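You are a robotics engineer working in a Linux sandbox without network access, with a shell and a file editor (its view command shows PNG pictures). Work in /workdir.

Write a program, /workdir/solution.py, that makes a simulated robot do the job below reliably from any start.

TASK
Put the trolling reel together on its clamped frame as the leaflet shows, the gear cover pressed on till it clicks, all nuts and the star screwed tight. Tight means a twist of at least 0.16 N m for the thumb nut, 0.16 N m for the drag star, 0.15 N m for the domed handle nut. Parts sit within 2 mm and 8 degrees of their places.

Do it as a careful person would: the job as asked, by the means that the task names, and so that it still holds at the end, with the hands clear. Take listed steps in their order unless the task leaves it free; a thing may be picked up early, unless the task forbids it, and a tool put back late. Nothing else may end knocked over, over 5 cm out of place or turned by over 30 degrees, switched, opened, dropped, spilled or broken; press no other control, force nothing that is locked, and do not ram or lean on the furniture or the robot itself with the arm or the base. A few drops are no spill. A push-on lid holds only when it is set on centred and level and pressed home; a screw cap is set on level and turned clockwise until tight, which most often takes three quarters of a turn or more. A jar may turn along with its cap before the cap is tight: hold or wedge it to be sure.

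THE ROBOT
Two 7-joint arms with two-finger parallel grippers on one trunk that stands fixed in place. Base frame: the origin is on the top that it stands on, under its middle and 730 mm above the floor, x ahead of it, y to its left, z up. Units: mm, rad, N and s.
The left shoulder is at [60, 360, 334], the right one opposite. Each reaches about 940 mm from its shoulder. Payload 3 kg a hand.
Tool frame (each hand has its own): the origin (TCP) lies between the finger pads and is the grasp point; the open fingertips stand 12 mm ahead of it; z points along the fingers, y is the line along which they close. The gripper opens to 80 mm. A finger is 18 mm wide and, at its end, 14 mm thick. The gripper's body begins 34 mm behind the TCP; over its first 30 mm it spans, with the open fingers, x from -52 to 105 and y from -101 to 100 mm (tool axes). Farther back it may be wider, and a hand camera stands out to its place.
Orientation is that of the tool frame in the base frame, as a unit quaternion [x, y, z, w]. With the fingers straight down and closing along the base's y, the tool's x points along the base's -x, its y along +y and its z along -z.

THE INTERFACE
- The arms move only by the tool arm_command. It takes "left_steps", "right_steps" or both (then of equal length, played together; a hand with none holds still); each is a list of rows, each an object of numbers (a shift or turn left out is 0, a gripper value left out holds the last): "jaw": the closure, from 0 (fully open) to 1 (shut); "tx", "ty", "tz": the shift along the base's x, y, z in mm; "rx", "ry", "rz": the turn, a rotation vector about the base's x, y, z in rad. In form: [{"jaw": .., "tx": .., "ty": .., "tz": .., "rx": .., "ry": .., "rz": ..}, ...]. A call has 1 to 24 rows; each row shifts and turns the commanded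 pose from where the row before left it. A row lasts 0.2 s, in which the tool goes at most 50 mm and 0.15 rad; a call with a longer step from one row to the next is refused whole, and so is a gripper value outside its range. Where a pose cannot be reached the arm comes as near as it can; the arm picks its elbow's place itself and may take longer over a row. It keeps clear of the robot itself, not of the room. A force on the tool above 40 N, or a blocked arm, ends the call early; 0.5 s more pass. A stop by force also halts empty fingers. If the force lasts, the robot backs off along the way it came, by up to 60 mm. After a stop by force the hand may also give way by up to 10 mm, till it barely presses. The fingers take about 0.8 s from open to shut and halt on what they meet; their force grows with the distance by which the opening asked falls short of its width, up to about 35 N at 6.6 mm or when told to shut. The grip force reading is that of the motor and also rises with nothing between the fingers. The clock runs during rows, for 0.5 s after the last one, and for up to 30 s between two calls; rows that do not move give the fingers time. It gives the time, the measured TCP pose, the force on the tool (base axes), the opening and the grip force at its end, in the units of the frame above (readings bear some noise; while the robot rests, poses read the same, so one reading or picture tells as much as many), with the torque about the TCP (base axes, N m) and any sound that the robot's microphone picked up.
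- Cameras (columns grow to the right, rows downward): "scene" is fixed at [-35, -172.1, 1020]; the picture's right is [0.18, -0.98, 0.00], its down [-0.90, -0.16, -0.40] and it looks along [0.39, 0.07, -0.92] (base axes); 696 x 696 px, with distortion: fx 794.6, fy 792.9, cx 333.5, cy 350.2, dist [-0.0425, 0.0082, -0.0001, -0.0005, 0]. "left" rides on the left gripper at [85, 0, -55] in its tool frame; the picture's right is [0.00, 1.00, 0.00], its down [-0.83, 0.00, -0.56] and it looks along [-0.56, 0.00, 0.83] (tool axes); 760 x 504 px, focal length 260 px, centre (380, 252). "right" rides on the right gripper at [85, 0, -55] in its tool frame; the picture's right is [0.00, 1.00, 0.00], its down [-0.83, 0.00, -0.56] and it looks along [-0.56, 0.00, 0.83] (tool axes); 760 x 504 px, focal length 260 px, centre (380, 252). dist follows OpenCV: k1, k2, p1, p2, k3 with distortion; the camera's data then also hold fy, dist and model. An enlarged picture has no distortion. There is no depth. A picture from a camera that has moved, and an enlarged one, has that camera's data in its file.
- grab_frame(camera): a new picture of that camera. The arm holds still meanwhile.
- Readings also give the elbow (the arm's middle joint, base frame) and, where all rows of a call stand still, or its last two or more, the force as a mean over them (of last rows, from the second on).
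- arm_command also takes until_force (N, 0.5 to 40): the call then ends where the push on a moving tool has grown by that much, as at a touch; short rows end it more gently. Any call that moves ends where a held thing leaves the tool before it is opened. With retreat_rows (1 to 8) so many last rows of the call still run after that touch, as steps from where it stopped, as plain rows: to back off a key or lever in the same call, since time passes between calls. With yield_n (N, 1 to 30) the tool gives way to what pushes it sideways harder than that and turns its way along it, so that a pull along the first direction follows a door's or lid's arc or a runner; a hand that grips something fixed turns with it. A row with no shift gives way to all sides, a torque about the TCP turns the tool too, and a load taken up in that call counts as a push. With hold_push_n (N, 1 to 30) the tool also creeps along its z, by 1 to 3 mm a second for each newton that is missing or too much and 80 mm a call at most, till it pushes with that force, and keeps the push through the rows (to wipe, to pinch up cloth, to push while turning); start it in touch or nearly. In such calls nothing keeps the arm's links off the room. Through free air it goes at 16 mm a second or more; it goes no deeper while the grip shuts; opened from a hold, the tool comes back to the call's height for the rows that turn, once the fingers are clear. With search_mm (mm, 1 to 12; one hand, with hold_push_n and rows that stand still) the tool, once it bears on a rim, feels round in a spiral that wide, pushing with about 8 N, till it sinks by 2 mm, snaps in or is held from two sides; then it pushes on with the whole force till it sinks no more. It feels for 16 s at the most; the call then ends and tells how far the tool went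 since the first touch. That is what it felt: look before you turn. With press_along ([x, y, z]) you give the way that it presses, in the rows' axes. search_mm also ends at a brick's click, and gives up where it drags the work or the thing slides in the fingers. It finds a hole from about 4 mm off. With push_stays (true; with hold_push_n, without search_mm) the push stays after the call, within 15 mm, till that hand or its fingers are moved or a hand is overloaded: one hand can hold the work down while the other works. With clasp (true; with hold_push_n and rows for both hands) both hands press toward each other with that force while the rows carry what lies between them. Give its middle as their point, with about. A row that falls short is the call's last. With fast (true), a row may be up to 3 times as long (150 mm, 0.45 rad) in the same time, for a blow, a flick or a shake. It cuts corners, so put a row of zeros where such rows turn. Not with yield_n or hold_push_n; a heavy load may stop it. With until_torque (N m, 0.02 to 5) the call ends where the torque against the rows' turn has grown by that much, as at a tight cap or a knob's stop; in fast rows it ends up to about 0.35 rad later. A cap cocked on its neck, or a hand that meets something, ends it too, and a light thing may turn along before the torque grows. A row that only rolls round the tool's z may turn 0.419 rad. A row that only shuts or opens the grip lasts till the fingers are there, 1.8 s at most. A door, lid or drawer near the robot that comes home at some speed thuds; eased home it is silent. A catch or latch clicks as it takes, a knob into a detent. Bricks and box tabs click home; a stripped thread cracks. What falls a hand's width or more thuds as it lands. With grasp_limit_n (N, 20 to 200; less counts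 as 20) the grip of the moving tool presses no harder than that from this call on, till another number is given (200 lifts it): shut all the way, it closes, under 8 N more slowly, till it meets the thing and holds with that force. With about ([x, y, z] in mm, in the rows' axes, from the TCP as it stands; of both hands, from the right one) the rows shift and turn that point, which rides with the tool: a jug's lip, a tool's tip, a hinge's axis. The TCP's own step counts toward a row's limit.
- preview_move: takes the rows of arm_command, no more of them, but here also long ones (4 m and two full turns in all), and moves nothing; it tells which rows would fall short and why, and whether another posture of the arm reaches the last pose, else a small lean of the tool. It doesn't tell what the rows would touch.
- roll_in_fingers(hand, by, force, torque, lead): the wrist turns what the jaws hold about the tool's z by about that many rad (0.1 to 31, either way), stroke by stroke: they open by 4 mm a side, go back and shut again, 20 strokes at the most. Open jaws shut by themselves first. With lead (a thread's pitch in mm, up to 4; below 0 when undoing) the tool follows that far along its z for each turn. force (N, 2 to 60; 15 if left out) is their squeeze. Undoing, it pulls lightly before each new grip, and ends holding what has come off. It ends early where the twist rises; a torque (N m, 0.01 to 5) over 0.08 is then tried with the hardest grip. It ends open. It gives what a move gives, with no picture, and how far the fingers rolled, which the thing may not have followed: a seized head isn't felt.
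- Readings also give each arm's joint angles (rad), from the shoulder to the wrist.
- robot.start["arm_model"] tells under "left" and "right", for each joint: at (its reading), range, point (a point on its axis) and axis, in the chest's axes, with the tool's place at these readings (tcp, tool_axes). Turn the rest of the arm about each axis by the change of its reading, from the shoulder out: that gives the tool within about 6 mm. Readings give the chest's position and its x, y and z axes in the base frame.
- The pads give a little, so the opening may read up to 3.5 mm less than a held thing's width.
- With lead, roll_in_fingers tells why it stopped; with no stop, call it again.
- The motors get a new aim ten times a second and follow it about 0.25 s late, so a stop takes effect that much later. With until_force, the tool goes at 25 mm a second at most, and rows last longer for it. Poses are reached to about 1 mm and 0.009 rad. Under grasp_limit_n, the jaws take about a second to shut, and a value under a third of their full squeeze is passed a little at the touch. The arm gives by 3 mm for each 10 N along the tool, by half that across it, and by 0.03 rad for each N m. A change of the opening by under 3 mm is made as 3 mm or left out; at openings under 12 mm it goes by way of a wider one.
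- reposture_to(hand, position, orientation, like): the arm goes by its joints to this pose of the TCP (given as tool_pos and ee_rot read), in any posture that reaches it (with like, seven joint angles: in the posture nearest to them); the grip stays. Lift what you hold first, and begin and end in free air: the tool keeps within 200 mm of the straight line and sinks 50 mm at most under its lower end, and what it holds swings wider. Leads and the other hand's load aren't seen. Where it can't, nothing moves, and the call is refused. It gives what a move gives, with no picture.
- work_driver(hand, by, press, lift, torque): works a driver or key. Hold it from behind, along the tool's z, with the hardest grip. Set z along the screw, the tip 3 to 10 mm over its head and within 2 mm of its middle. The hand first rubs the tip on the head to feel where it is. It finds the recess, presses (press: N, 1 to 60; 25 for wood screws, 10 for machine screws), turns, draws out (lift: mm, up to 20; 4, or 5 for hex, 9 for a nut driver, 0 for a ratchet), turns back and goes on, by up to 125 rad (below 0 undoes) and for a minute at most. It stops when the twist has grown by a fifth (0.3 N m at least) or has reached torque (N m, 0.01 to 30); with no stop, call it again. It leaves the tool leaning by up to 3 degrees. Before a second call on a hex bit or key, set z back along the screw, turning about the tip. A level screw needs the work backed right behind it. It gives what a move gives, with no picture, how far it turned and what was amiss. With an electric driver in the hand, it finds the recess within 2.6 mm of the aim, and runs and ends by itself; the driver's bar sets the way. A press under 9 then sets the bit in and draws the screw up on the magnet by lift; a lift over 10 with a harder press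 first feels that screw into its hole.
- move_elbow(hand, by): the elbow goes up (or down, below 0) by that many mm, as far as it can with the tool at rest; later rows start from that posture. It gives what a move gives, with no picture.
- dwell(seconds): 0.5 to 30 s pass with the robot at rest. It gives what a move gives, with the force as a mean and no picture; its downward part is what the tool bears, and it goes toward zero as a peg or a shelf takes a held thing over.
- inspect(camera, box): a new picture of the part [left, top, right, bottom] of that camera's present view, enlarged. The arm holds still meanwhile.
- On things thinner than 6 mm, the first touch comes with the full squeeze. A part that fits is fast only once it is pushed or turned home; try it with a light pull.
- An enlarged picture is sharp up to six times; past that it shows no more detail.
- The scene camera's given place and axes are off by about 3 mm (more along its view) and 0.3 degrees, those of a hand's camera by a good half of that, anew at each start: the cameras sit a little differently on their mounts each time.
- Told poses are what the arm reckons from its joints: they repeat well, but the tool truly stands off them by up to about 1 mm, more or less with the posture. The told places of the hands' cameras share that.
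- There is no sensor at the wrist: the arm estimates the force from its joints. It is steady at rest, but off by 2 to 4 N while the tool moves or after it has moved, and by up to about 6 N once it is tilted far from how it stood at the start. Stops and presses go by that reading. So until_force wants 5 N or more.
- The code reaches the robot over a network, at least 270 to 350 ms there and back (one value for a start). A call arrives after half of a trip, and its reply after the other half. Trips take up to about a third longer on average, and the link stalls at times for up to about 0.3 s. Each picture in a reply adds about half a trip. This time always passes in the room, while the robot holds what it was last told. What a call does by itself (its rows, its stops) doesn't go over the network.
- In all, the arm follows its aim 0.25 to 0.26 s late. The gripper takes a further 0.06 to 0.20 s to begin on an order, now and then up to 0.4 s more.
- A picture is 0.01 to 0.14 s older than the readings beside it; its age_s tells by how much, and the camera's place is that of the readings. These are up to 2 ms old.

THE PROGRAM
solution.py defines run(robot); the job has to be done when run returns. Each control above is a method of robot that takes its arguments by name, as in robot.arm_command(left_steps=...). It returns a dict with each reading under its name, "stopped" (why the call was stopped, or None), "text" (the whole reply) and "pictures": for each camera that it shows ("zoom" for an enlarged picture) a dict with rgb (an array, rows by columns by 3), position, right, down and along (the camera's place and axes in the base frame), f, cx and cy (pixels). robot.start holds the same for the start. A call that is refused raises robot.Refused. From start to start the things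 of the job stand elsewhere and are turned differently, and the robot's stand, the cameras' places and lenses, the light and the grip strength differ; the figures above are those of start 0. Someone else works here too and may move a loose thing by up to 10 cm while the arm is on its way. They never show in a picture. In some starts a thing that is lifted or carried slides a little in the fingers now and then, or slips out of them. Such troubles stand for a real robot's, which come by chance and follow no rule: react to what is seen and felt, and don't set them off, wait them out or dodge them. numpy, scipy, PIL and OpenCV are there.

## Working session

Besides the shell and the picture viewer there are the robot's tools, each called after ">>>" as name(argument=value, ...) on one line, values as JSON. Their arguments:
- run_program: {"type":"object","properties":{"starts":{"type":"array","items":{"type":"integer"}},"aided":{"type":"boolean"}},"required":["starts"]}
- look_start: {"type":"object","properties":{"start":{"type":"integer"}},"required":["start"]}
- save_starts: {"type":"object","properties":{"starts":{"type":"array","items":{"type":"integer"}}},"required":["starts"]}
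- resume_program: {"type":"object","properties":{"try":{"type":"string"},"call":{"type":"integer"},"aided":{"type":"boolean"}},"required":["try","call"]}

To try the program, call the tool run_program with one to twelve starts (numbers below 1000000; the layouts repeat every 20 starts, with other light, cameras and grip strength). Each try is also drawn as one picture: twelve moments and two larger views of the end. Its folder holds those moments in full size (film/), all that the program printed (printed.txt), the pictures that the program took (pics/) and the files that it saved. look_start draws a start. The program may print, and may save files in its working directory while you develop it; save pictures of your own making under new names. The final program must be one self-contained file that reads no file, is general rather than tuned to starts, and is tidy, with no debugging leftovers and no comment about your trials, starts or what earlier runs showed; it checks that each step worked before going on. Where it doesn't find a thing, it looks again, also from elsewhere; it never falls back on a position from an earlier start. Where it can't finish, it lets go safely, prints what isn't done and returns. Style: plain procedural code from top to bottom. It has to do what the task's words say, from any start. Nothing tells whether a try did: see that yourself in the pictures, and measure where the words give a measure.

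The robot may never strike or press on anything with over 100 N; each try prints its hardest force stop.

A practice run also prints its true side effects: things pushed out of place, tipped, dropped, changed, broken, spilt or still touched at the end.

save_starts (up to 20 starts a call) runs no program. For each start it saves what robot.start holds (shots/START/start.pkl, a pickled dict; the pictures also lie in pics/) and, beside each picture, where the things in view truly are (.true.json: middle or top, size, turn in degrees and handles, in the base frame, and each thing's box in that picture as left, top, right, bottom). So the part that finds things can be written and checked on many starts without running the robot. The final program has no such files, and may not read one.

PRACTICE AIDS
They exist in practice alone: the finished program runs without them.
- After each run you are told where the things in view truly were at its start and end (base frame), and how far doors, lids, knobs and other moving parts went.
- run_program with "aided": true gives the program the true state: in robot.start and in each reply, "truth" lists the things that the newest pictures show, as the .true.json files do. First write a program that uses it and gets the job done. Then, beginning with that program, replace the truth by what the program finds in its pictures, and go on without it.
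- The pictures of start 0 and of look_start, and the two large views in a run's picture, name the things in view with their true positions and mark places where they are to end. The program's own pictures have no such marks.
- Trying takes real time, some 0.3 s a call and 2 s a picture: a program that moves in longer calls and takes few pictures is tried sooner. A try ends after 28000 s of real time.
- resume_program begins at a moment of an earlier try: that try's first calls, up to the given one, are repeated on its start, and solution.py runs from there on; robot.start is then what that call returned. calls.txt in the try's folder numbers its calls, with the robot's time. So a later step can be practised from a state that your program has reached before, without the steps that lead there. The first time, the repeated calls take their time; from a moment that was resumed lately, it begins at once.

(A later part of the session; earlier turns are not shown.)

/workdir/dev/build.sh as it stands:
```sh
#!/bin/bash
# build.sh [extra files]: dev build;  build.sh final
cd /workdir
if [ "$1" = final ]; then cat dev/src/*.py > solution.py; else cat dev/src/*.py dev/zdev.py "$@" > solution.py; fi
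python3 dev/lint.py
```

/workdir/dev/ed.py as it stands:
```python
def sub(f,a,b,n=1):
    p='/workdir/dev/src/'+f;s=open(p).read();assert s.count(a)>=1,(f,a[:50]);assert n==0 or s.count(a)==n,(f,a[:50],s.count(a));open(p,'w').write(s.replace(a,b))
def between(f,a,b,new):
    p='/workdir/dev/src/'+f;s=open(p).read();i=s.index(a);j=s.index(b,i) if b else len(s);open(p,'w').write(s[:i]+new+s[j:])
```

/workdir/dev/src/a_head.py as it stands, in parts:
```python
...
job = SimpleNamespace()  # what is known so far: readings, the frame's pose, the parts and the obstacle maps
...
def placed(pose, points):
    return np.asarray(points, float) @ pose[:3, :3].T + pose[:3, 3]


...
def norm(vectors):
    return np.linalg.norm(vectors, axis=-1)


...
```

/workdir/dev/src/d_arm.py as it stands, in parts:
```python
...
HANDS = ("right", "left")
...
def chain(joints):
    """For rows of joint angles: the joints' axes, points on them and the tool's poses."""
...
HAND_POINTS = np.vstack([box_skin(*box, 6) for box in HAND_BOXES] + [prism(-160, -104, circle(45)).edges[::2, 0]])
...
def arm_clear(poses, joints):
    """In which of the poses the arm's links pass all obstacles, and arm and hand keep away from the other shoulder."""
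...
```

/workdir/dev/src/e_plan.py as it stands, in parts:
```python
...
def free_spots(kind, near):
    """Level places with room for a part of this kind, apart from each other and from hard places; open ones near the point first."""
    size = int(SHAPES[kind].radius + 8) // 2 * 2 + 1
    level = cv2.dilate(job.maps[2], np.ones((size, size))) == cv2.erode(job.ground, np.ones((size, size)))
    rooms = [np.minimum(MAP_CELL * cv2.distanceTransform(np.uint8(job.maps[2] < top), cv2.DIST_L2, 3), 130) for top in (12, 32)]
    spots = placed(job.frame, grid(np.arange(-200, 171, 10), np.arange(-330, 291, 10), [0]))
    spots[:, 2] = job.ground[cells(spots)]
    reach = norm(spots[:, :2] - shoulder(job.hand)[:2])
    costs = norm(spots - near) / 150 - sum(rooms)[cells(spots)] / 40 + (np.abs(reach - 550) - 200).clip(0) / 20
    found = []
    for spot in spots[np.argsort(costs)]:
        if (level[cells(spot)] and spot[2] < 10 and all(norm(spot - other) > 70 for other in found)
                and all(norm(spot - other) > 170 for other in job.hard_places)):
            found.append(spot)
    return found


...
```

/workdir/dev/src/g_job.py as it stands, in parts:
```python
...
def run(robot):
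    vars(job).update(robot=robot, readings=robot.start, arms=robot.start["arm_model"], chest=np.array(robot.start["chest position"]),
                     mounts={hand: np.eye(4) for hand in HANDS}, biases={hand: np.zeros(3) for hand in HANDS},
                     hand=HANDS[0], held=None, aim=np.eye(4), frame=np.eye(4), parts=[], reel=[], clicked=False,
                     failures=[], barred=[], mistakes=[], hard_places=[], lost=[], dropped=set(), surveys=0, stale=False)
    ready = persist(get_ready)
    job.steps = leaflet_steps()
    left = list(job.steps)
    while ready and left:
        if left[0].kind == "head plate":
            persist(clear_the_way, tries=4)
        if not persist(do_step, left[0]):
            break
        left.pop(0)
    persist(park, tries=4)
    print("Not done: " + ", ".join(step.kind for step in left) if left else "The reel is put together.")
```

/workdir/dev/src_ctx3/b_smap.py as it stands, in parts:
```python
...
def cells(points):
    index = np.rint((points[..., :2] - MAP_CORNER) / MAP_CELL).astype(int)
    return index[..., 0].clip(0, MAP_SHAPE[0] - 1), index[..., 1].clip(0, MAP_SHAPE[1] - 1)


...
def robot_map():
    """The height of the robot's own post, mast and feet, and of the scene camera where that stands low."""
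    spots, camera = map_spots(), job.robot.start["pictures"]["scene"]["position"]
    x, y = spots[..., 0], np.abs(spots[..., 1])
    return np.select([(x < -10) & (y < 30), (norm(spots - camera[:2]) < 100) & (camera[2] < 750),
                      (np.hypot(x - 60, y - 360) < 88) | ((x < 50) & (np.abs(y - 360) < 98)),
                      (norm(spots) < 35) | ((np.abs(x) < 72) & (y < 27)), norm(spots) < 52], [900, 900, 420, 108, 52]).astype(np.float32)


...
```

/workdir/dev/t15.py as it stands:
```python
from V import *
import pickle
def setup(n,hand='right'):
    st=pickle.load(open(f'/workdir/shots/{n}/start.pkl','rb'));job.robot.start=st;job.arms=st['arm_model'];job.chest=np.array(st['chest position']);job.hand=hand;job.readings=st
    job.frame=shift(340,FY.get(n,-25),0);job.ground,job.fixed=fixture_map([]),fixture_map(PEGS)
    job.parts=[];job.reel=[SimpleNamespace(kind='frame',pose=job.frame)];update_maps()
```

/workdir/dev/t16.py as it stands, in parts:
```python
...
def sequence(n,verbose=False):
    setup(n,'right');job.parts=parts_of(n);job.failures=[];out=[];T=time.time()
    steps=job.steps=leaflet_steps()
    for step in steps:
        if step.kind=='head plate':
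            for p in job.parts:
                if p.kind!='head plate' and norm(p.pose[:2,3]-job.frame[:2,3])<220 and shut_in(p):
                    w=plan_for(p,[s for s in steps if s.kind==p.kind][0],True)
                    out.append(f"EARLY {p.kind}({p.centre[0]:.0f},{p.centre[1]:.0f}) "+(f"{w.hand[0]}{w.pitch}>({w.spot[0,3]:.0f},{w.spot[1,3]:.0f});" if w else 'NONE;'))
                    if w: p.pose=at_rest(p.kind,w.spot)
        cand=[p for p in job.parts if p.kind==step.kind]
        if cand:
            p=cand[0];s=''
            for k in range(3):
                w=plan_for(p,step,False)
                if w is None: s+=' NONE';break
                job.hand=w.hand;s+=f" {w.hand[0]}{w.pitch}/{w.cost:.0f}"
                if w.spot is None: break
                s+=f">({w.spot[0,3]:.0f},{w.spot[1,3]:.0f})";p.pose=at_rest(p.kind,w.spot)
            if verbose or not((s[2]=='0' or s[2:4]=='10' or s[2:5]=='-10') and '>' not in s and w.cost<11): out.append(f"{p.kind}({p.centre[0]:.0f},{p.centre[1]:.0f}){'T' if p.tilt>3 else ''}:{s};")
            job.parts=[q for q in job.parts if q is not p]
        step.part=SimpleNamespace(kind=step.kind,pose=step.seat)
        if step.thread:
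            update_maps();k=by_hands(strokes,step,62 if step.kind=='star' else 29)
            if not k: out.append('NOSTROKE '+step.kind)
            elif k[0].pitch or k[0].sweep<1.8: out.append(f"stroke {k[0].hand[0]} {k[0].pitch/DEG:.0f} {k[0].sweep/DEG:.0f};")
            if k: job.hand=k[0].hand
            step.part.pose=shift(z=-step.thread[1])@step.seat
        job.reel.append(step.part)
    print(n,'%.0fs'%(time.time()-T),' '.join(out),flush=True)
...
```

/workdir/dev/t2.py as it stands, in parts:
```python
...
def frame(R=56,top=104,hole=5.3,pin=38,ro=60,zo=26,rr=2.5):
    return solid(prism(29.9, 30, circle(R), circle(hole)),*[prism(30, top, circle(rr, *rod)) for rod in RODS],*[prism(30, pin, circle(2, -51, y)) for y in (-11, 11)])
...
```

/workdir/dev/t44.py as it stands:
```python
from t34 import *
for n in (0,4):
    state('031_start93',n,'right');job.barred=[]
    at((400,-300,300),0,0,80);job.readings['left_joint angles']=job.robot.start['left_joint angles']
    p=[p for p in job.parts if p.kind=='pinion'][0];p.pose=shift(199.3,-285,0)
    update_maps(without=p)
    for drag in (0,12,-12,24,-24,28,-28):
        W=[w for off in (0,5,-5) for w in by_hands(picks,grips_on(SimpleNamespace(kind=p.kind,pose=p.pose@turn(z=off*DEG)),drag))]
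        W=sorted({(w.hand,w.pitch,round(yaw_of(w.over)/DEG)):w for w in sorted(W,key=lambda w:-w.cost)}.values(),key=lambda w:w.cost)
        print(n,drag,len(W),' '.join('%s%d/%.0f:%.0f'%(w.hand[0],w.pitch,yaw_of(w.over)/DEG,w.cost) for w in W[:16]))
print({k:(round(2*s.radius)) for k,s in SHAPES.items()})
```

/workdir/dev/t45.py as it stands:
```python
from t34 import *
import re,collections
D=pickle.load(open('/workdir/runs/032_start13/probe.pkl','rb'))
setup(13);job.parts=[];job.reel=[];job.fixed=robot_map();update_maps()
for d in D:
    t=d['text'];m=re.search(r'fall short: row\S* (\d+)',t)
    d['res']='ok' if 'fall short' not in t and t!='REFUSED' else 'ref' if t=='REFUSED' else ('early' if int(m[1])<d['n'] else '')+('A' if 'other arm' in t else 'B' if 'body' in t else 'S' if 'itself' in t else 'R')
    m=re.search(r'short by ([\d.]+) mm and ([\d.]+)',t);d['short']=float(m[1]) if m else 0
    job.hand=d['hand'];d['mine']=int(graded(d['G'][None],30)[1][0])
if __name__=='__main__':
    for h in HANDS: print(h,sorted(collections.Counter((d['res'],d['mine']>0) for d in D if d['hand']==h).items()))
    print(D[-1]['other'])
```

```bash
cd /workdir/dev; export OMP_NUM_THREADS=1; cat > t46.py <<'E'
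from t45 import *
import matplotlib
E
python3 -c "import matplotlib" ; python3 -c "import sklearn"; cat > t46.py <<'E'
from t45 import *
from scipy.optimize import minimize
# model: spheres in tool frame + spheres along the forearm, against vertical capsule at the right base and spheres on the shoulder
def feats(d):
    job.hand=d['hand'];return d['G'],chain(d['j'][None])[1][0]
for h in HANDS:
    DD=[d for d in D if d['hand']==h and d['res'] in('ok','B','A')]
    job.hand=h
    G=np.array([d['G'] for d in DD]);J=np.array([d['j'] for d in DD]);P=chain(J)[1];res=np.array([d['res'] for d in DD])
    ac=arm_clear(G,J);col=np.array([norm(placed(g,HAND_POINTS)[:,:2]-[60,-360]).min() for g in G])
    print(h)
    for lo,hi in ((0,50),(50,60),(60,70),(70,80),(80,90),(90,100),(100,110),(110,120),(120,140),(140,300)):
        m=(col>=lo)&(col<hi);print(lo,hi,*[f"{r}:{(m&(res==r)&ac).sum()}/{(m&(res==r)&~ac).sum()}" for r in('ok','B','A')])
E
python3 t46.py
```

```text
right
0 50 ok:0/0 B:13/0 A:0/0
50 60 ok:0/0 B:12/0 A:0/0
60 70 ok:0/0 B:12/0 A:0/0
70 80 ok:0/0 B:20/0 A:0/0
80 90 ok:1/0 B:21/0 A:0/0
90 100 ok:12/0 B:13/0 A:0/0
100 110 ok:27/0 B:1/2 A:0/0
110 120 ok:33/0 B:4/0 A:0/0
120 140 ok:75/2 B:0/0 A:0/0
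140 300 ok:235/2 B:1/1 A:0/0
left
0 50 ok:0/0 B:3/106 A:0/49
50 60 ok:0/1 B:2/43 A:0/12
60 70 ok:0/2 B:7/40 A:0/8
70 80 ok:0/4 B:9/35 A:0/10
80 90 ok:1/9 B:8/43 A:0/5
90 100 ok:15/14 B:9/22 A:0/6
100 110 ok:29/32 B:2/4 A:0/6
110 120 ok:28/25 B:0/2 A:0/4
120 140 ok:108/28 B:1/1 A:0/6
140 300 ok:233/21 B:0/0 A:0/4Traceback (most recent call last):
  File "<string>", line 1, in <module>
    import matplotlib
ModuleNotFoundError: No module named 'matplotlib'
Traceback (most recent call last):
  File "<string>", line 1, in <module>
    import sklearn
ModuleNotFoundError: No module named 'sklearn'
```

```bash
cd /workdir/dev; export OMP_NUM_THREADS=1; cat > t46.py <<'E'
from t45 import *
from scipy.optimize import minimize
DD=[d for d in D if d['res'] in('ok','B','A')]
G=np.array([d['G'] for d in DD]);res=np.array([d['res'] for d in DD]);left=np.array([d['hand']=='left' for d in DD])
P=[]
for d in DD: job.hand=d['hand'];P.append(chain(d['j'][None])[1][0])
P=np.array(P);S0=np.array([60,-360,334.])
if __name__=='__main__':
  for k in np.argsort([norm(placed(g,HAND_POINTS)[:,:2]-S0[:2]).min() for g in G]):
    W=placed(G[k],HAND_POINTS);r=norm(W[:,:2]-S0[:2]);i=r.argmin()
    if (res[k]!='ok' and r[i]>94) or (res[k]=='ok' and r[i]<92):
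        print(DD[k]['hand'][0],res[k],'%.0f'%r[i],'z%.0f'%W[i,2],'tool',HAND_POINTS[i].round(),'short',DD[k]['short'],'j5',(P[k,4]-S0).round(),'%.0f'%norm(P[k,4]-S0),'j7',(P[k,6]-S0).round(),'%.0f'%norm(P[k,6]-S0))
E
python3 t46.py | cut -c1-150
```

```text
l ok 60 z156 tool [105.  14. -36.] short 0 j5 [158. 142. -55.] 219 j7 [ 174.   57. -163.] 245
l ok 65 z176 tool [-32. 103. -50.] short 0 j5 [123. 184.   1.] 221 j7 [ 133.  112. -117.] 209
l ok 69 z176 tool [ 32. 103. -50.] short 0 j5 [ 89. 256. -31.] 272 j7 [ 100.  148. -117.] 213
l ok 70 z172 tool [ -32. -103.  -50.] short 0 j5 [137. 168. -14.] 217 j7 [ 160.   76. -114.] 211
l ok 73 z174 tool [105.  14. -36.] short 0 j5 [166. 117. -10.] 203 j7 [ 184.   29. -115.] 220
l ok 76 z218 tool [ -32.  103. -104.] short 0 j5 [ 75. 215.  -7.] 228 j7 [  87.  130. -115.] 194
l ok 79 z177 tool [ -32.  103. -104.] short 0 j5 [128. 214. -30.] 251 j7 [ 131.  128. -139.] 230
l ok 80 z174 tool [105. -14. -36.] short 0 j5 [128. 213. -59.] 255 j7 [ 139.  140. -176.] 265
l ok 81 z172 tool [105.  14. -36.] short 0 j5 [ 43. 217. -59.] 229 j7 [ 105.  171. -174.] 266
l ok 82 z79 tool [  32. -103. -104.] short 0 j5 [ 195.  126. -176.] 292 j7 [ 182.    4. -240.] 301
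l ok 84 z110 tool [ -32. -103. -104.] short 0 j5 [ 105.  206. -108.] 256 j7 [ 120.  133. -225.] 287
l ok 87 z84 tool [  32. -103. -104.] short 0 j5 [ 172.  111. -165.] 263 j7 [ 168.   -6. -238.] 291
l ok 87 z178 tool [-32. 103. -50.] short 0 j5 [150. 183.   6.] 237 j7 [ 153.  126. -120.] 232
l ok 88 z74 tool [  32. -103.  -50.] short 0 j5 [ 149.  150. -100.] 234 j7 [ 167.   76. -215.] 283
l ok 88 z135 tool [-32. 103. -50.] short 0 j5 [165. 149. -37.] 225 j7 [ 181.   79. -156.] 251
r ok 88 z48 tool [-21. 101. -34.] short 0 j5 [ 180. -126. -125.] 253 j7 [ 162. -103. -261.] 324
l ok 89 z179 tool [  32. -103.  -50.] short 0 j5 [185. 128.   0.] 225 j7 [ 173.   72. -126.] 225
l ok 89 z168 tool [105.  14. -36.] short 0 j5 [ 69. 235. -59.] 252 j7 [ 124.  173. -170.] 273
l ok 91 z71 tool [ -32. -103.  -50.] short 0 j5 [ 150.   95. -109.] 208 j7 [ 171.    8. -214.] 274
r ok 91 z114 tool [105. -14. -36.] short 0 j5 [ 127.  196. -124.] 264 j7 [ 111.  175. -260.] 333
l ok 91 z69 tool [-32. 103. -50.] short 0 j5 [ 200.   93. -108.] 245 j7 [ 186.   47. -238.] 305
l ok 91 z209 tool [ -32.  103. -104.] short 0 j5 [162. 182. -42.] 247 j7 [ 186.   69. -119.] 231
l ok 92 z115 tool [105. -14. -36.] short 0 j5 [ 235.  128. -146.] 305 j7 [ 195.   65. -262.] 334
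l ok 92 z109 tool [ -32. -103. -104.] short 0 j5 [ 144.  172. -108.] 249 j7 [ 163.  101. -225.] 295
l B 95 z77 tool [-52.  22. -45.] short 7.0 j5 [ 133.  145. -103.] 222 j7 [ 148.   68. -217.] 271
l A 95 z196 tool [  32. -103. -104.] short 86.0 j5 [150. 101. -56.] 190 j7 [ 162.  -17. -126.] 206
l B 95 z84 tool [  9. 103. -74.] short 6.0 j5 [  96.  244. -115.] 286 j7 [ 115.  162. -224.] 299
r B 95 z104 tool [-15. 103. -74.] short 9.0 j5 [201.  26. -82.] 218 j7 [ 197.   33. -220.] 298
r B 95 z53 tool [  -3. -103.  -50.] short 8.0 j5 [ 194.   90. -106.] 239 j7 [ 177.   96. -244.] 316
l B 95 z74 tool [105. -14. -80.] short 12.0 j5 [ 154.  172. -115.] 258 j7 [ 175.   91. -225.] 299
l B 95 z74 tool [ -32.  103. -104.] short 17.0 j5 [  95.  188. -122.] 243 j7 [ 114.  126. -244.] 297
l B 96 z74 tool [ 26. 103. -68.] short 4.0 j5 [180.  78. -90.] 215 j7 [ 196.   36. -220.] 297
l A 96 z111 tool [ -32. -103. -104.] short 23.0 j5 [163.  45. -77.] 186 j7 [ 198.   22. -209.] 289
r B 96 z77 tool [ 21. 101. -34.] short 15.0 j5 [  36.  227. -101.] 251 j7 [  48.  194. -235.] 309
l B 96 z102 tool [ -32. -103.  -56.] short 5.0 j5 [ 143.  239. -116.] 302 j7 [ 158.  128. -198.] 284
l A 96 z161 tool [ -35.  -28. -160.] short 101.0 j5 [100.  54. -73.] 135 j7 [ 169.   18. -187.] 253
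r B 96 z185 tool [105. -14. -36.] short 11.0 j5 [165. 160. -58.] 237 j7 [ 134.  151. -193.] 279
l B 96 z74 tool [ -3. 103. -74.] short 5.0 j5 [ 100.  251. -117.] 294 j7 [  75.  185. -236.] 309
r B 96 z98 tool [-32. 103. -50.] short 4.0 j5 [183. 116. -86.] 232 j7 [ 171.  124. -224.] 307
l B 97 z95 tool [  3. 103. -86.] short 4.0 j5 [ 153.  172. -108.] 254 j7 [ 173.  101. -225.] 301
l B 97 z117 tool [ 21. 101. -34.] short 19.0 j5 [155. 153. -85.] 234 j7 [ 180.   70. -194.] 274
l B 98 z117 tool [105. -14. -80.] short 7.0 j5 [128. 169. -88.] 230 j7 [ 148.   82. -194.] 257
l B 98 z117 tool [ 21. 101. -34.] short 11.0 j5 [169. 142. -88.] 238 j7 [ 192.   55. -193.] 278
l B 98 z97 tool [-52.  22. -45.] short 4.0 j5 [150. 117. -84.] 208 j7 [ 161.   40. -197.] 258
r B 98 z158 tool [ -21. -101.  -34.] short 9.0 j5 [ 89. 197. -15.] 217 j7 [ 106.  171. -150.] 251
l A 98 z167 tool [ -33.  -31. -160.] short 97.0 j5 [103.  52. -68.] 134 j7 [ 170.   19. -185.] 252
l B 98 z132 tool [ -42.   16. -160.] short 10.0 j5 [ 148.   89. -143.] 224 j7 [ 165.  -13. -235.] 287
l B 99 z81 tool [ -44.   -9. -160.] short 64.0 j5 [  80.  119. -130.] 194 j7 [ 132.  113. -258.] 311
l B 99 z115 tool [ -32.  103. -104.] short 8.0 j5 [ 35. 212. -74.] 228 j7 [  85.  168. -195.] 271
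l B 100 z88 tool [105. -14. -80.] short 5.0 j5 [ 161.  121. -113.] 231 j7 [ 185.   30. -215.] 285
l B 100 z144 tool [105.  14. -80.] short 6.0 j5 [ 54. 262. -37.] 269 j7 [  62.  190. -155.] 253
l A 100 z102 tool [105.   3. -80.] short 82.0 j5 [149.  79. -66.] 180 j7 [ 183.  -11. -166.] 247
l B 100 z130 tool [  43.  -12. -160.] short 18.0 j5 [ 145.   88. -121.] 208 j7 [ 173.   -5. -220.] 280
l A 102 z206 tool [ -32. -103. -104.] short 62.0 j5 [152.  85.   4.] 174 j7 [ 185.   33. -120.] 223
l B 103 z64 tool [  -9. -103.  -74.] short 4.0 j5 [ 160.  172. -108.] 258 j7 [ 143.  148. -244.] 319
l B 104 z157 tool [ -33.   31. -160.] short 5.0 j5 [111. 179. -92.] 229 j7 [ 131.  108. -210.] 270
r B 105 z86 tool [-52. -22. -45.] short 16.0 j5 [169.  36. -94.] 196 j7 [ 175.   48. -231.] 294
l B 105 z145 tool [105.  14. -36.] short 11.0 j5 [ 149.  166. -117.] 252 j7 [ 178.   95. -232.] 307
l B 106 z97 tool [ -43.   12. -160.] short 36.0 j5 [  46.  169. -117.] 211 j7 [  81.  161. -251.] 309
l A 106 z178 tool [ -37.   25. -160.] short 55.0 j5 [137. 143. -69.] 209 j7 [ 166.   62. -178.] 251
l A 107 z146 tool [  32. -103. -104.] short 32.0 j5 [159. 150. -74.] 230 j7 [ 168.   53. -173.] 247
r B 107 z59 tool [ -21. -101.  -34.] short 145.0 j5 [ -16.  238. -108.] 262 j7 [  -3.  225. -245.] 333
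l A 107 z206 tool [ -42.  -16. -160.] short 84.0 j5 [134.  80. -50.] 164 j7 [ 172.   11. -164.] 238
l A 107 z41 tool [105. -14. -80.] short 27.0 j5 [ 152.   82. -118.] 209 j7 [ 180.  -13. -214.] 280
r B 108 z48 tool [ 21. 101. -34.] short 93.0 j5 [  -1.  243. -126.] 274 j7 [  12.  217. -262.] 340
l B 110 z121 tool [ -43.  -12. -160.] short 40.0 j5 [ 138.   68. -131.] 202 j7 [ 179.   -7. -240.] 300
l A 112 z170 tool [ -32. -103. -104.] short 38.0 j5 [141. 134. -34.] 198 j7 [ 165.   78. -158.] 242
l A 112 z110 tool [ -42.   16. -160.] short 21.0 j5 [  32.  181. -105.] 212 j7 [  62.  175. -240.] 303
r B 114 z158 tool [-21.  95. -34.] short 7.0 j5 [216. -14. -12.] 217 j7 [ 200.    7. -148.] 249
r B 114 z108 tool [-52. -22. -45.] short 16.0 j5 [ 63. 192. -83.] 219 j7 [  62.  182. -222.] 294
r B 114 z109 tool [-52.  22. -45.] short 12.0 j5 [205.  58. -90.] 232 j7 [ 184.   58. -227.] 298
l A 116 z132 tool [105.  14. -80.] short 15.0 j5 [176. 129. -45.] 222 j7 [ 206.   53. -157.] 265
l B 116 z120 tool [ -42.  -16. -160.] short 4.0 j5 [  72.  181. -104.] 221 j7 [  86.  165. -241.] 304
l B 117 z125 tool [ -42.   16. -160.] short 6.0 j5 [ 156.  103. -119.] 222 j7 [ 190.   17. -222.] 293
l A 119 z211 tool [  32. -103. -104.] short 29.0 j5 [190.  91. -39.] 214 j7 [ 222.  -18. -118.] 252
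r B 119 z74 tool [-52. -22. -45.] short 5.0 j5 [ 161.   74. -101.] 204 j7 [ 162.  105. -235.] 305
l A 122 z198 tool [  -3.  103. -104.] short 33.0 j5 [216.  47.  -3.] 221 j7 [ 218.   57. -141.] 266
l B 122 z118 tool [-21.  83. -34.] short 6.0 j5 [251. 103. -75.] 282 j7 [ 198.   52. -192.] 281
l B 123 z111 tool [  35.  -28. -160.] short 4.0 j5 [ 184.  109. -152.] 263 j7 [ 194.    9. -247.] 314
l A 125 z140 tool [ -52.  -22. -104.] short 11.0 j5 [155. 104. -87.] 206 j7 [ 178.   19. -194.] 264
l A 127 z260 tool [ -45.   -2. -160.] short 8.0 j5 [ 97. 207.   4.] 229 j7 [ 117.  146. -118.] 222
l A 128 z127 tool [105. -14. -80.] short 64.0 j5 [168. 133. -33.] 217 j7 [ 200.   41. -131.] 242
l A 129 z213 tool [ -52.   22. -104.] short 116.0 j5 [157.  82. -19.] 179 j7 [ 185.  -13. -116.] 219
l A 134 z185 tool [105.  14. -80.] short 19.0 j5 [201.  79.  -8.] 216 j7 [ 234.   -2. -115.] 261
l A 140 z250 tool [ -35.   28. -160.] short 22.0 j5 [159. 176. -21.] 238 j7 [ 184.   87. -123.] 238
l A 145 z219 tool [ -52.   22. -104.] short 4.0 j5 [173. 111. -11.] 206 j7 [ 200.   23. -114.] 232
l A 146 z184 tool [ -45.    5. -160.] short 7.0 j5 [175.  90. -97.] 219 j7 [ 204.   -1. -197.] 284
l A 148 z257 tool [ -43.  -12. -160.] short 18.0 j5 [147. 173.   2.] 227 j7 [ 176.  113. -119.] 241
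r B 161 z69 tool [ 32. 103. -50.] short 50.0 j5 [  34.  276. -112.] 300 j7 [  42.  275. -250.] 374
r B 169 z79 tool [ 21. 101. -34.] short 6.0 j5 [ 13. 283. -88.] 296 j7 [  27.  270. -225.] 353
```

```bash
cd /workdir/dev; export OMP_NUM_THREADS=1; python3 - <<'E'
from ed import *
sub('b_smap.py','(np.hypot(x - 60, y - 360) < 88) | ((x < 50) & (np.abs(y - 360) < 98))','(np.hypot(x - 60, y - 360) < 96) | ((x < 50) & (np.abs(y - 360) < 98))')
E
python3 t45.py; python3 t44.py
```

```text
right [(('B', False), 96), (('B', True), 4), (('R', False), 8), (('R', True), 3), (('earlyB', False), 2), (('ok', False), 191), (('ok', True), 196)]
left [(('A', False), 110), (('B', False), 333), (('B', True), 4), (('earlyA', False), 2), (('earlyB', False), 1), (('ok', False), 307), (('ok', True), 243)]
[-1.471, 0.169, -0.569, 1.836, 0.098, 1.168, -0.066]
nominal [[ 0.17 -0.61  0.    2.74 -0.    1.01  0.17]] [ True] [16.]
0 0 0 
0 12 0 
0 -12 4 l20/60:14 l-20/-120:15 l30/55:16 r30/55:20
0 24 1 r38/85:23
0 -24 2 l-20/-120:10 l-20/-125:15
0 28 0 
0 -28 2 l-20/-125:7 l-20/-120:10
nominal [[ 0.17 -0.61  0.    2.74 -0.    1.01  0.17]] [ True] [16.]
4 0 0 
4 12 1 l20/-10:9
4 -12 2 l20/60:14 l-20/-120:15
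4 24 0 
4 -24 2 l-20/-120:10 l-20/-125:15
4 28 0 
4 -28 2 l-20/-125:7 l-20/-120:10
{'stand': 228, 'frame': 134, 'foot': 72, 'pillar': 57, 'spool': 111, 'head plate': 136, 'thumb nut': 26, 'main gear': 45, 'pinion': 22, 'black washer': 36, 'steel washer': 32, 'sleeve': 23, 'cover': 75, 'star': 56, 'handle': 116, 'domed nut': 28}
```

```bash
cd /workdir/dev; export OMP_NUM_THREADS=1; python3 - <<'E'
from ed import *
sub('g_job.py','if left[0].kind == "head plate":','if left[0].kind in ("foot", "head plate"):')
s=open('t16.py').read()
s=s.replace("if step.kind=='head plate':","if step.kind in('foot','head plate'):").replace("p.kind!='head plate' and ","").replace('f"EARLY ','f"EARLY{step.kind[0]} ')
open('t16.py','w').write(s)
E
(python3 t16.py 13 3 6 0 1 2 4 5 7 8 > /tmp/p1.txt 2>&1 &) ; python3 t16.py 10 9 11 12 14 15 16 17 18 19 > /tmp/p2.txt 2>&1; sleep 60; cat /tmp/p1.txt /tmp/p2.txt
```

```text
Still running in the background as job /tmp/bash_jobs.1000/6cbfcbf035ad (pid 15027).
```

```bash
cat /tmp/p1.txt /tmp/p2.txt; pgrep -af t16.py
```

```text
13 168s EARLYf pinion(200,-283) l20>(150,-175); spool(223,-393): l-38/12; main gear(330,-547): r10/12; sleeve(414,-548): r30/10; handle(188,-483)T: r38/15>(410,-415) r10/5;
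3 166s main gear(330,-547): r10/12; sleeve(205,-551): r30/10; cover(222,-196): l-10/13; handle(225,-484): r30/14;
6 200s foot(196,-369): r58/40>(329,-590) r-20/10; thumb nut(238,-299): r45/14; stroke r 15 75; stroke l 0 80; stroke r 0 80; main gear(330,-747): r0/11; pinion(233,-492): r45/27; steel washer(262,-238): l-10/11; cover(107,-528): r38/18>(422,-613) r0/7;
0 216s EARLYf cover(468,-7) r0>(136,162); thumb nut(86,41): r38/20;
1 216s handle(239,-47): l0/7>(410,-215) l0/3;
2 212s EARLYf thumb nut(454,-45) l0>(470,-35); EARLYh thumb nut(454,-45) r0>(170,155); cover(334,-171): l52/16; handle(281,-203)T: l-52/14>(405,-214) l0/3;
4 208s thumb nut(110,-37): r-20/8; cover(325,-142): l-10/10>(428,-203) l0/5; handle(230,4): l-10/12>(170,5) l10/5;
5 217s 
7 200s cover(309,-134): l30/10;
10 146s EARLYf thumb nut(176,-448) r48>(140,-755); foot(480,-459): r0/13>(466,-459) r20/10; thumb nut(130,-482): r48/15; stroke r 15 80; thumb nut(176,-448): r20/7; stroke l 0 80; stroke r 0 80; main gear(330,-747): r0/11; pinion(266,-211): r30/19; steel washer(287,-260): r10/11; handle(282,-600)T: r-52/15>(405,-618) r0/5;
9 218s EARLYf thumb nut(492,11) r-10>(170,155); thumb nut(379,251)T: l-52/21;
11 216s foot(484,237)T: r-90/13>(123,148) r-45/21>(146,151) r0/3; sleeve(221,-8): r30/10; cover(108,-27): r-20/10;
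12 218s EARLYf pinion(483,-39) l0>(470,-35); EARLYh pinion(483,-39) r0>(230,155);
14 214s sleeve(118,-217): l-20/10; cover(312,-147): l30/10;
15 202s thumb nut(98,38): r30/14;
16 173s sleeve(348,-115)T: l-38/16; cover(167,13): r38/12; handle(219,-246): l0/6>(410,-215) l0/3;
17 194s pinion(599,161): l-20/11; cover(71,-202): r45/17>(438,-193) r0/5;
18 207s pinion(97,36): l38/14; cover(467,-50): l20/10; handle(220,-107)T: r-10/10>(410,-215) l0/4;
```

```bash
cd /workdir/dev; export OMP_NUM_THREADS=1; sleep 100; tail -n1 /tmp/p1.txt /tmp/p2.txt; python3 - <<'E'
from ed import *
sub('e_plan.py','''    costs = norm(spots - near) / 150 - sum(rooms)[cells(spots)] / 40 + (np.abs(reach - 550) - 200).clip(0) / 20
''','''    costs = (norm(spots - near) / 150 - sum(rooms)[cells(spots)] / 40 + (np.abs(reach - 550) - 200).clip(0) / 20
             + (165 - norm(spots - job.frame[:3, 3])).clip(0) / 8)
''')
E
(python3 t16.py 2 > /tmp/p1.txt 2>&1 &) ; python3 t16.py 10 > /tmp/p2.txt 2>&1; sleep 60; cat /tmp/p1.txt /tmp/p2.txt; ./build.sh
```

```text
==> /tmp/p1.txt <==
7 200s cover(309,-134): l30/10;

==> /tmp/p2.txt <==
19 202s sleeve(176,-288)T: l-52/20;
2 190s EARLYf thumb nut(454,-45) l10>(170,-5); cover(334,-171): l52/16; handle(281,-203)T: l-52/14>(405,-214) l0/3;
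8 224s thumb nut(220,4): r20/9; cover(332,-165): l52/18; handle(218,-140): l20/13;
10 147s EARLYf thumb nut(176,-448) r48>(140,-755); foot(480,-459): r0/14>(476,-469) r20/10; thumb nut(130,-482): r48/15; stroke r 15 80; thumb nut(176,-448): r20/7; stroke l 0 80; stroke r 0 80; main gear(330,-747): r0/11; pinion(266,-211): r30/19; steel washer(287,-260): r10/11; handle(282,-600)T: r-52/15>(405,-618) r0/5;
```

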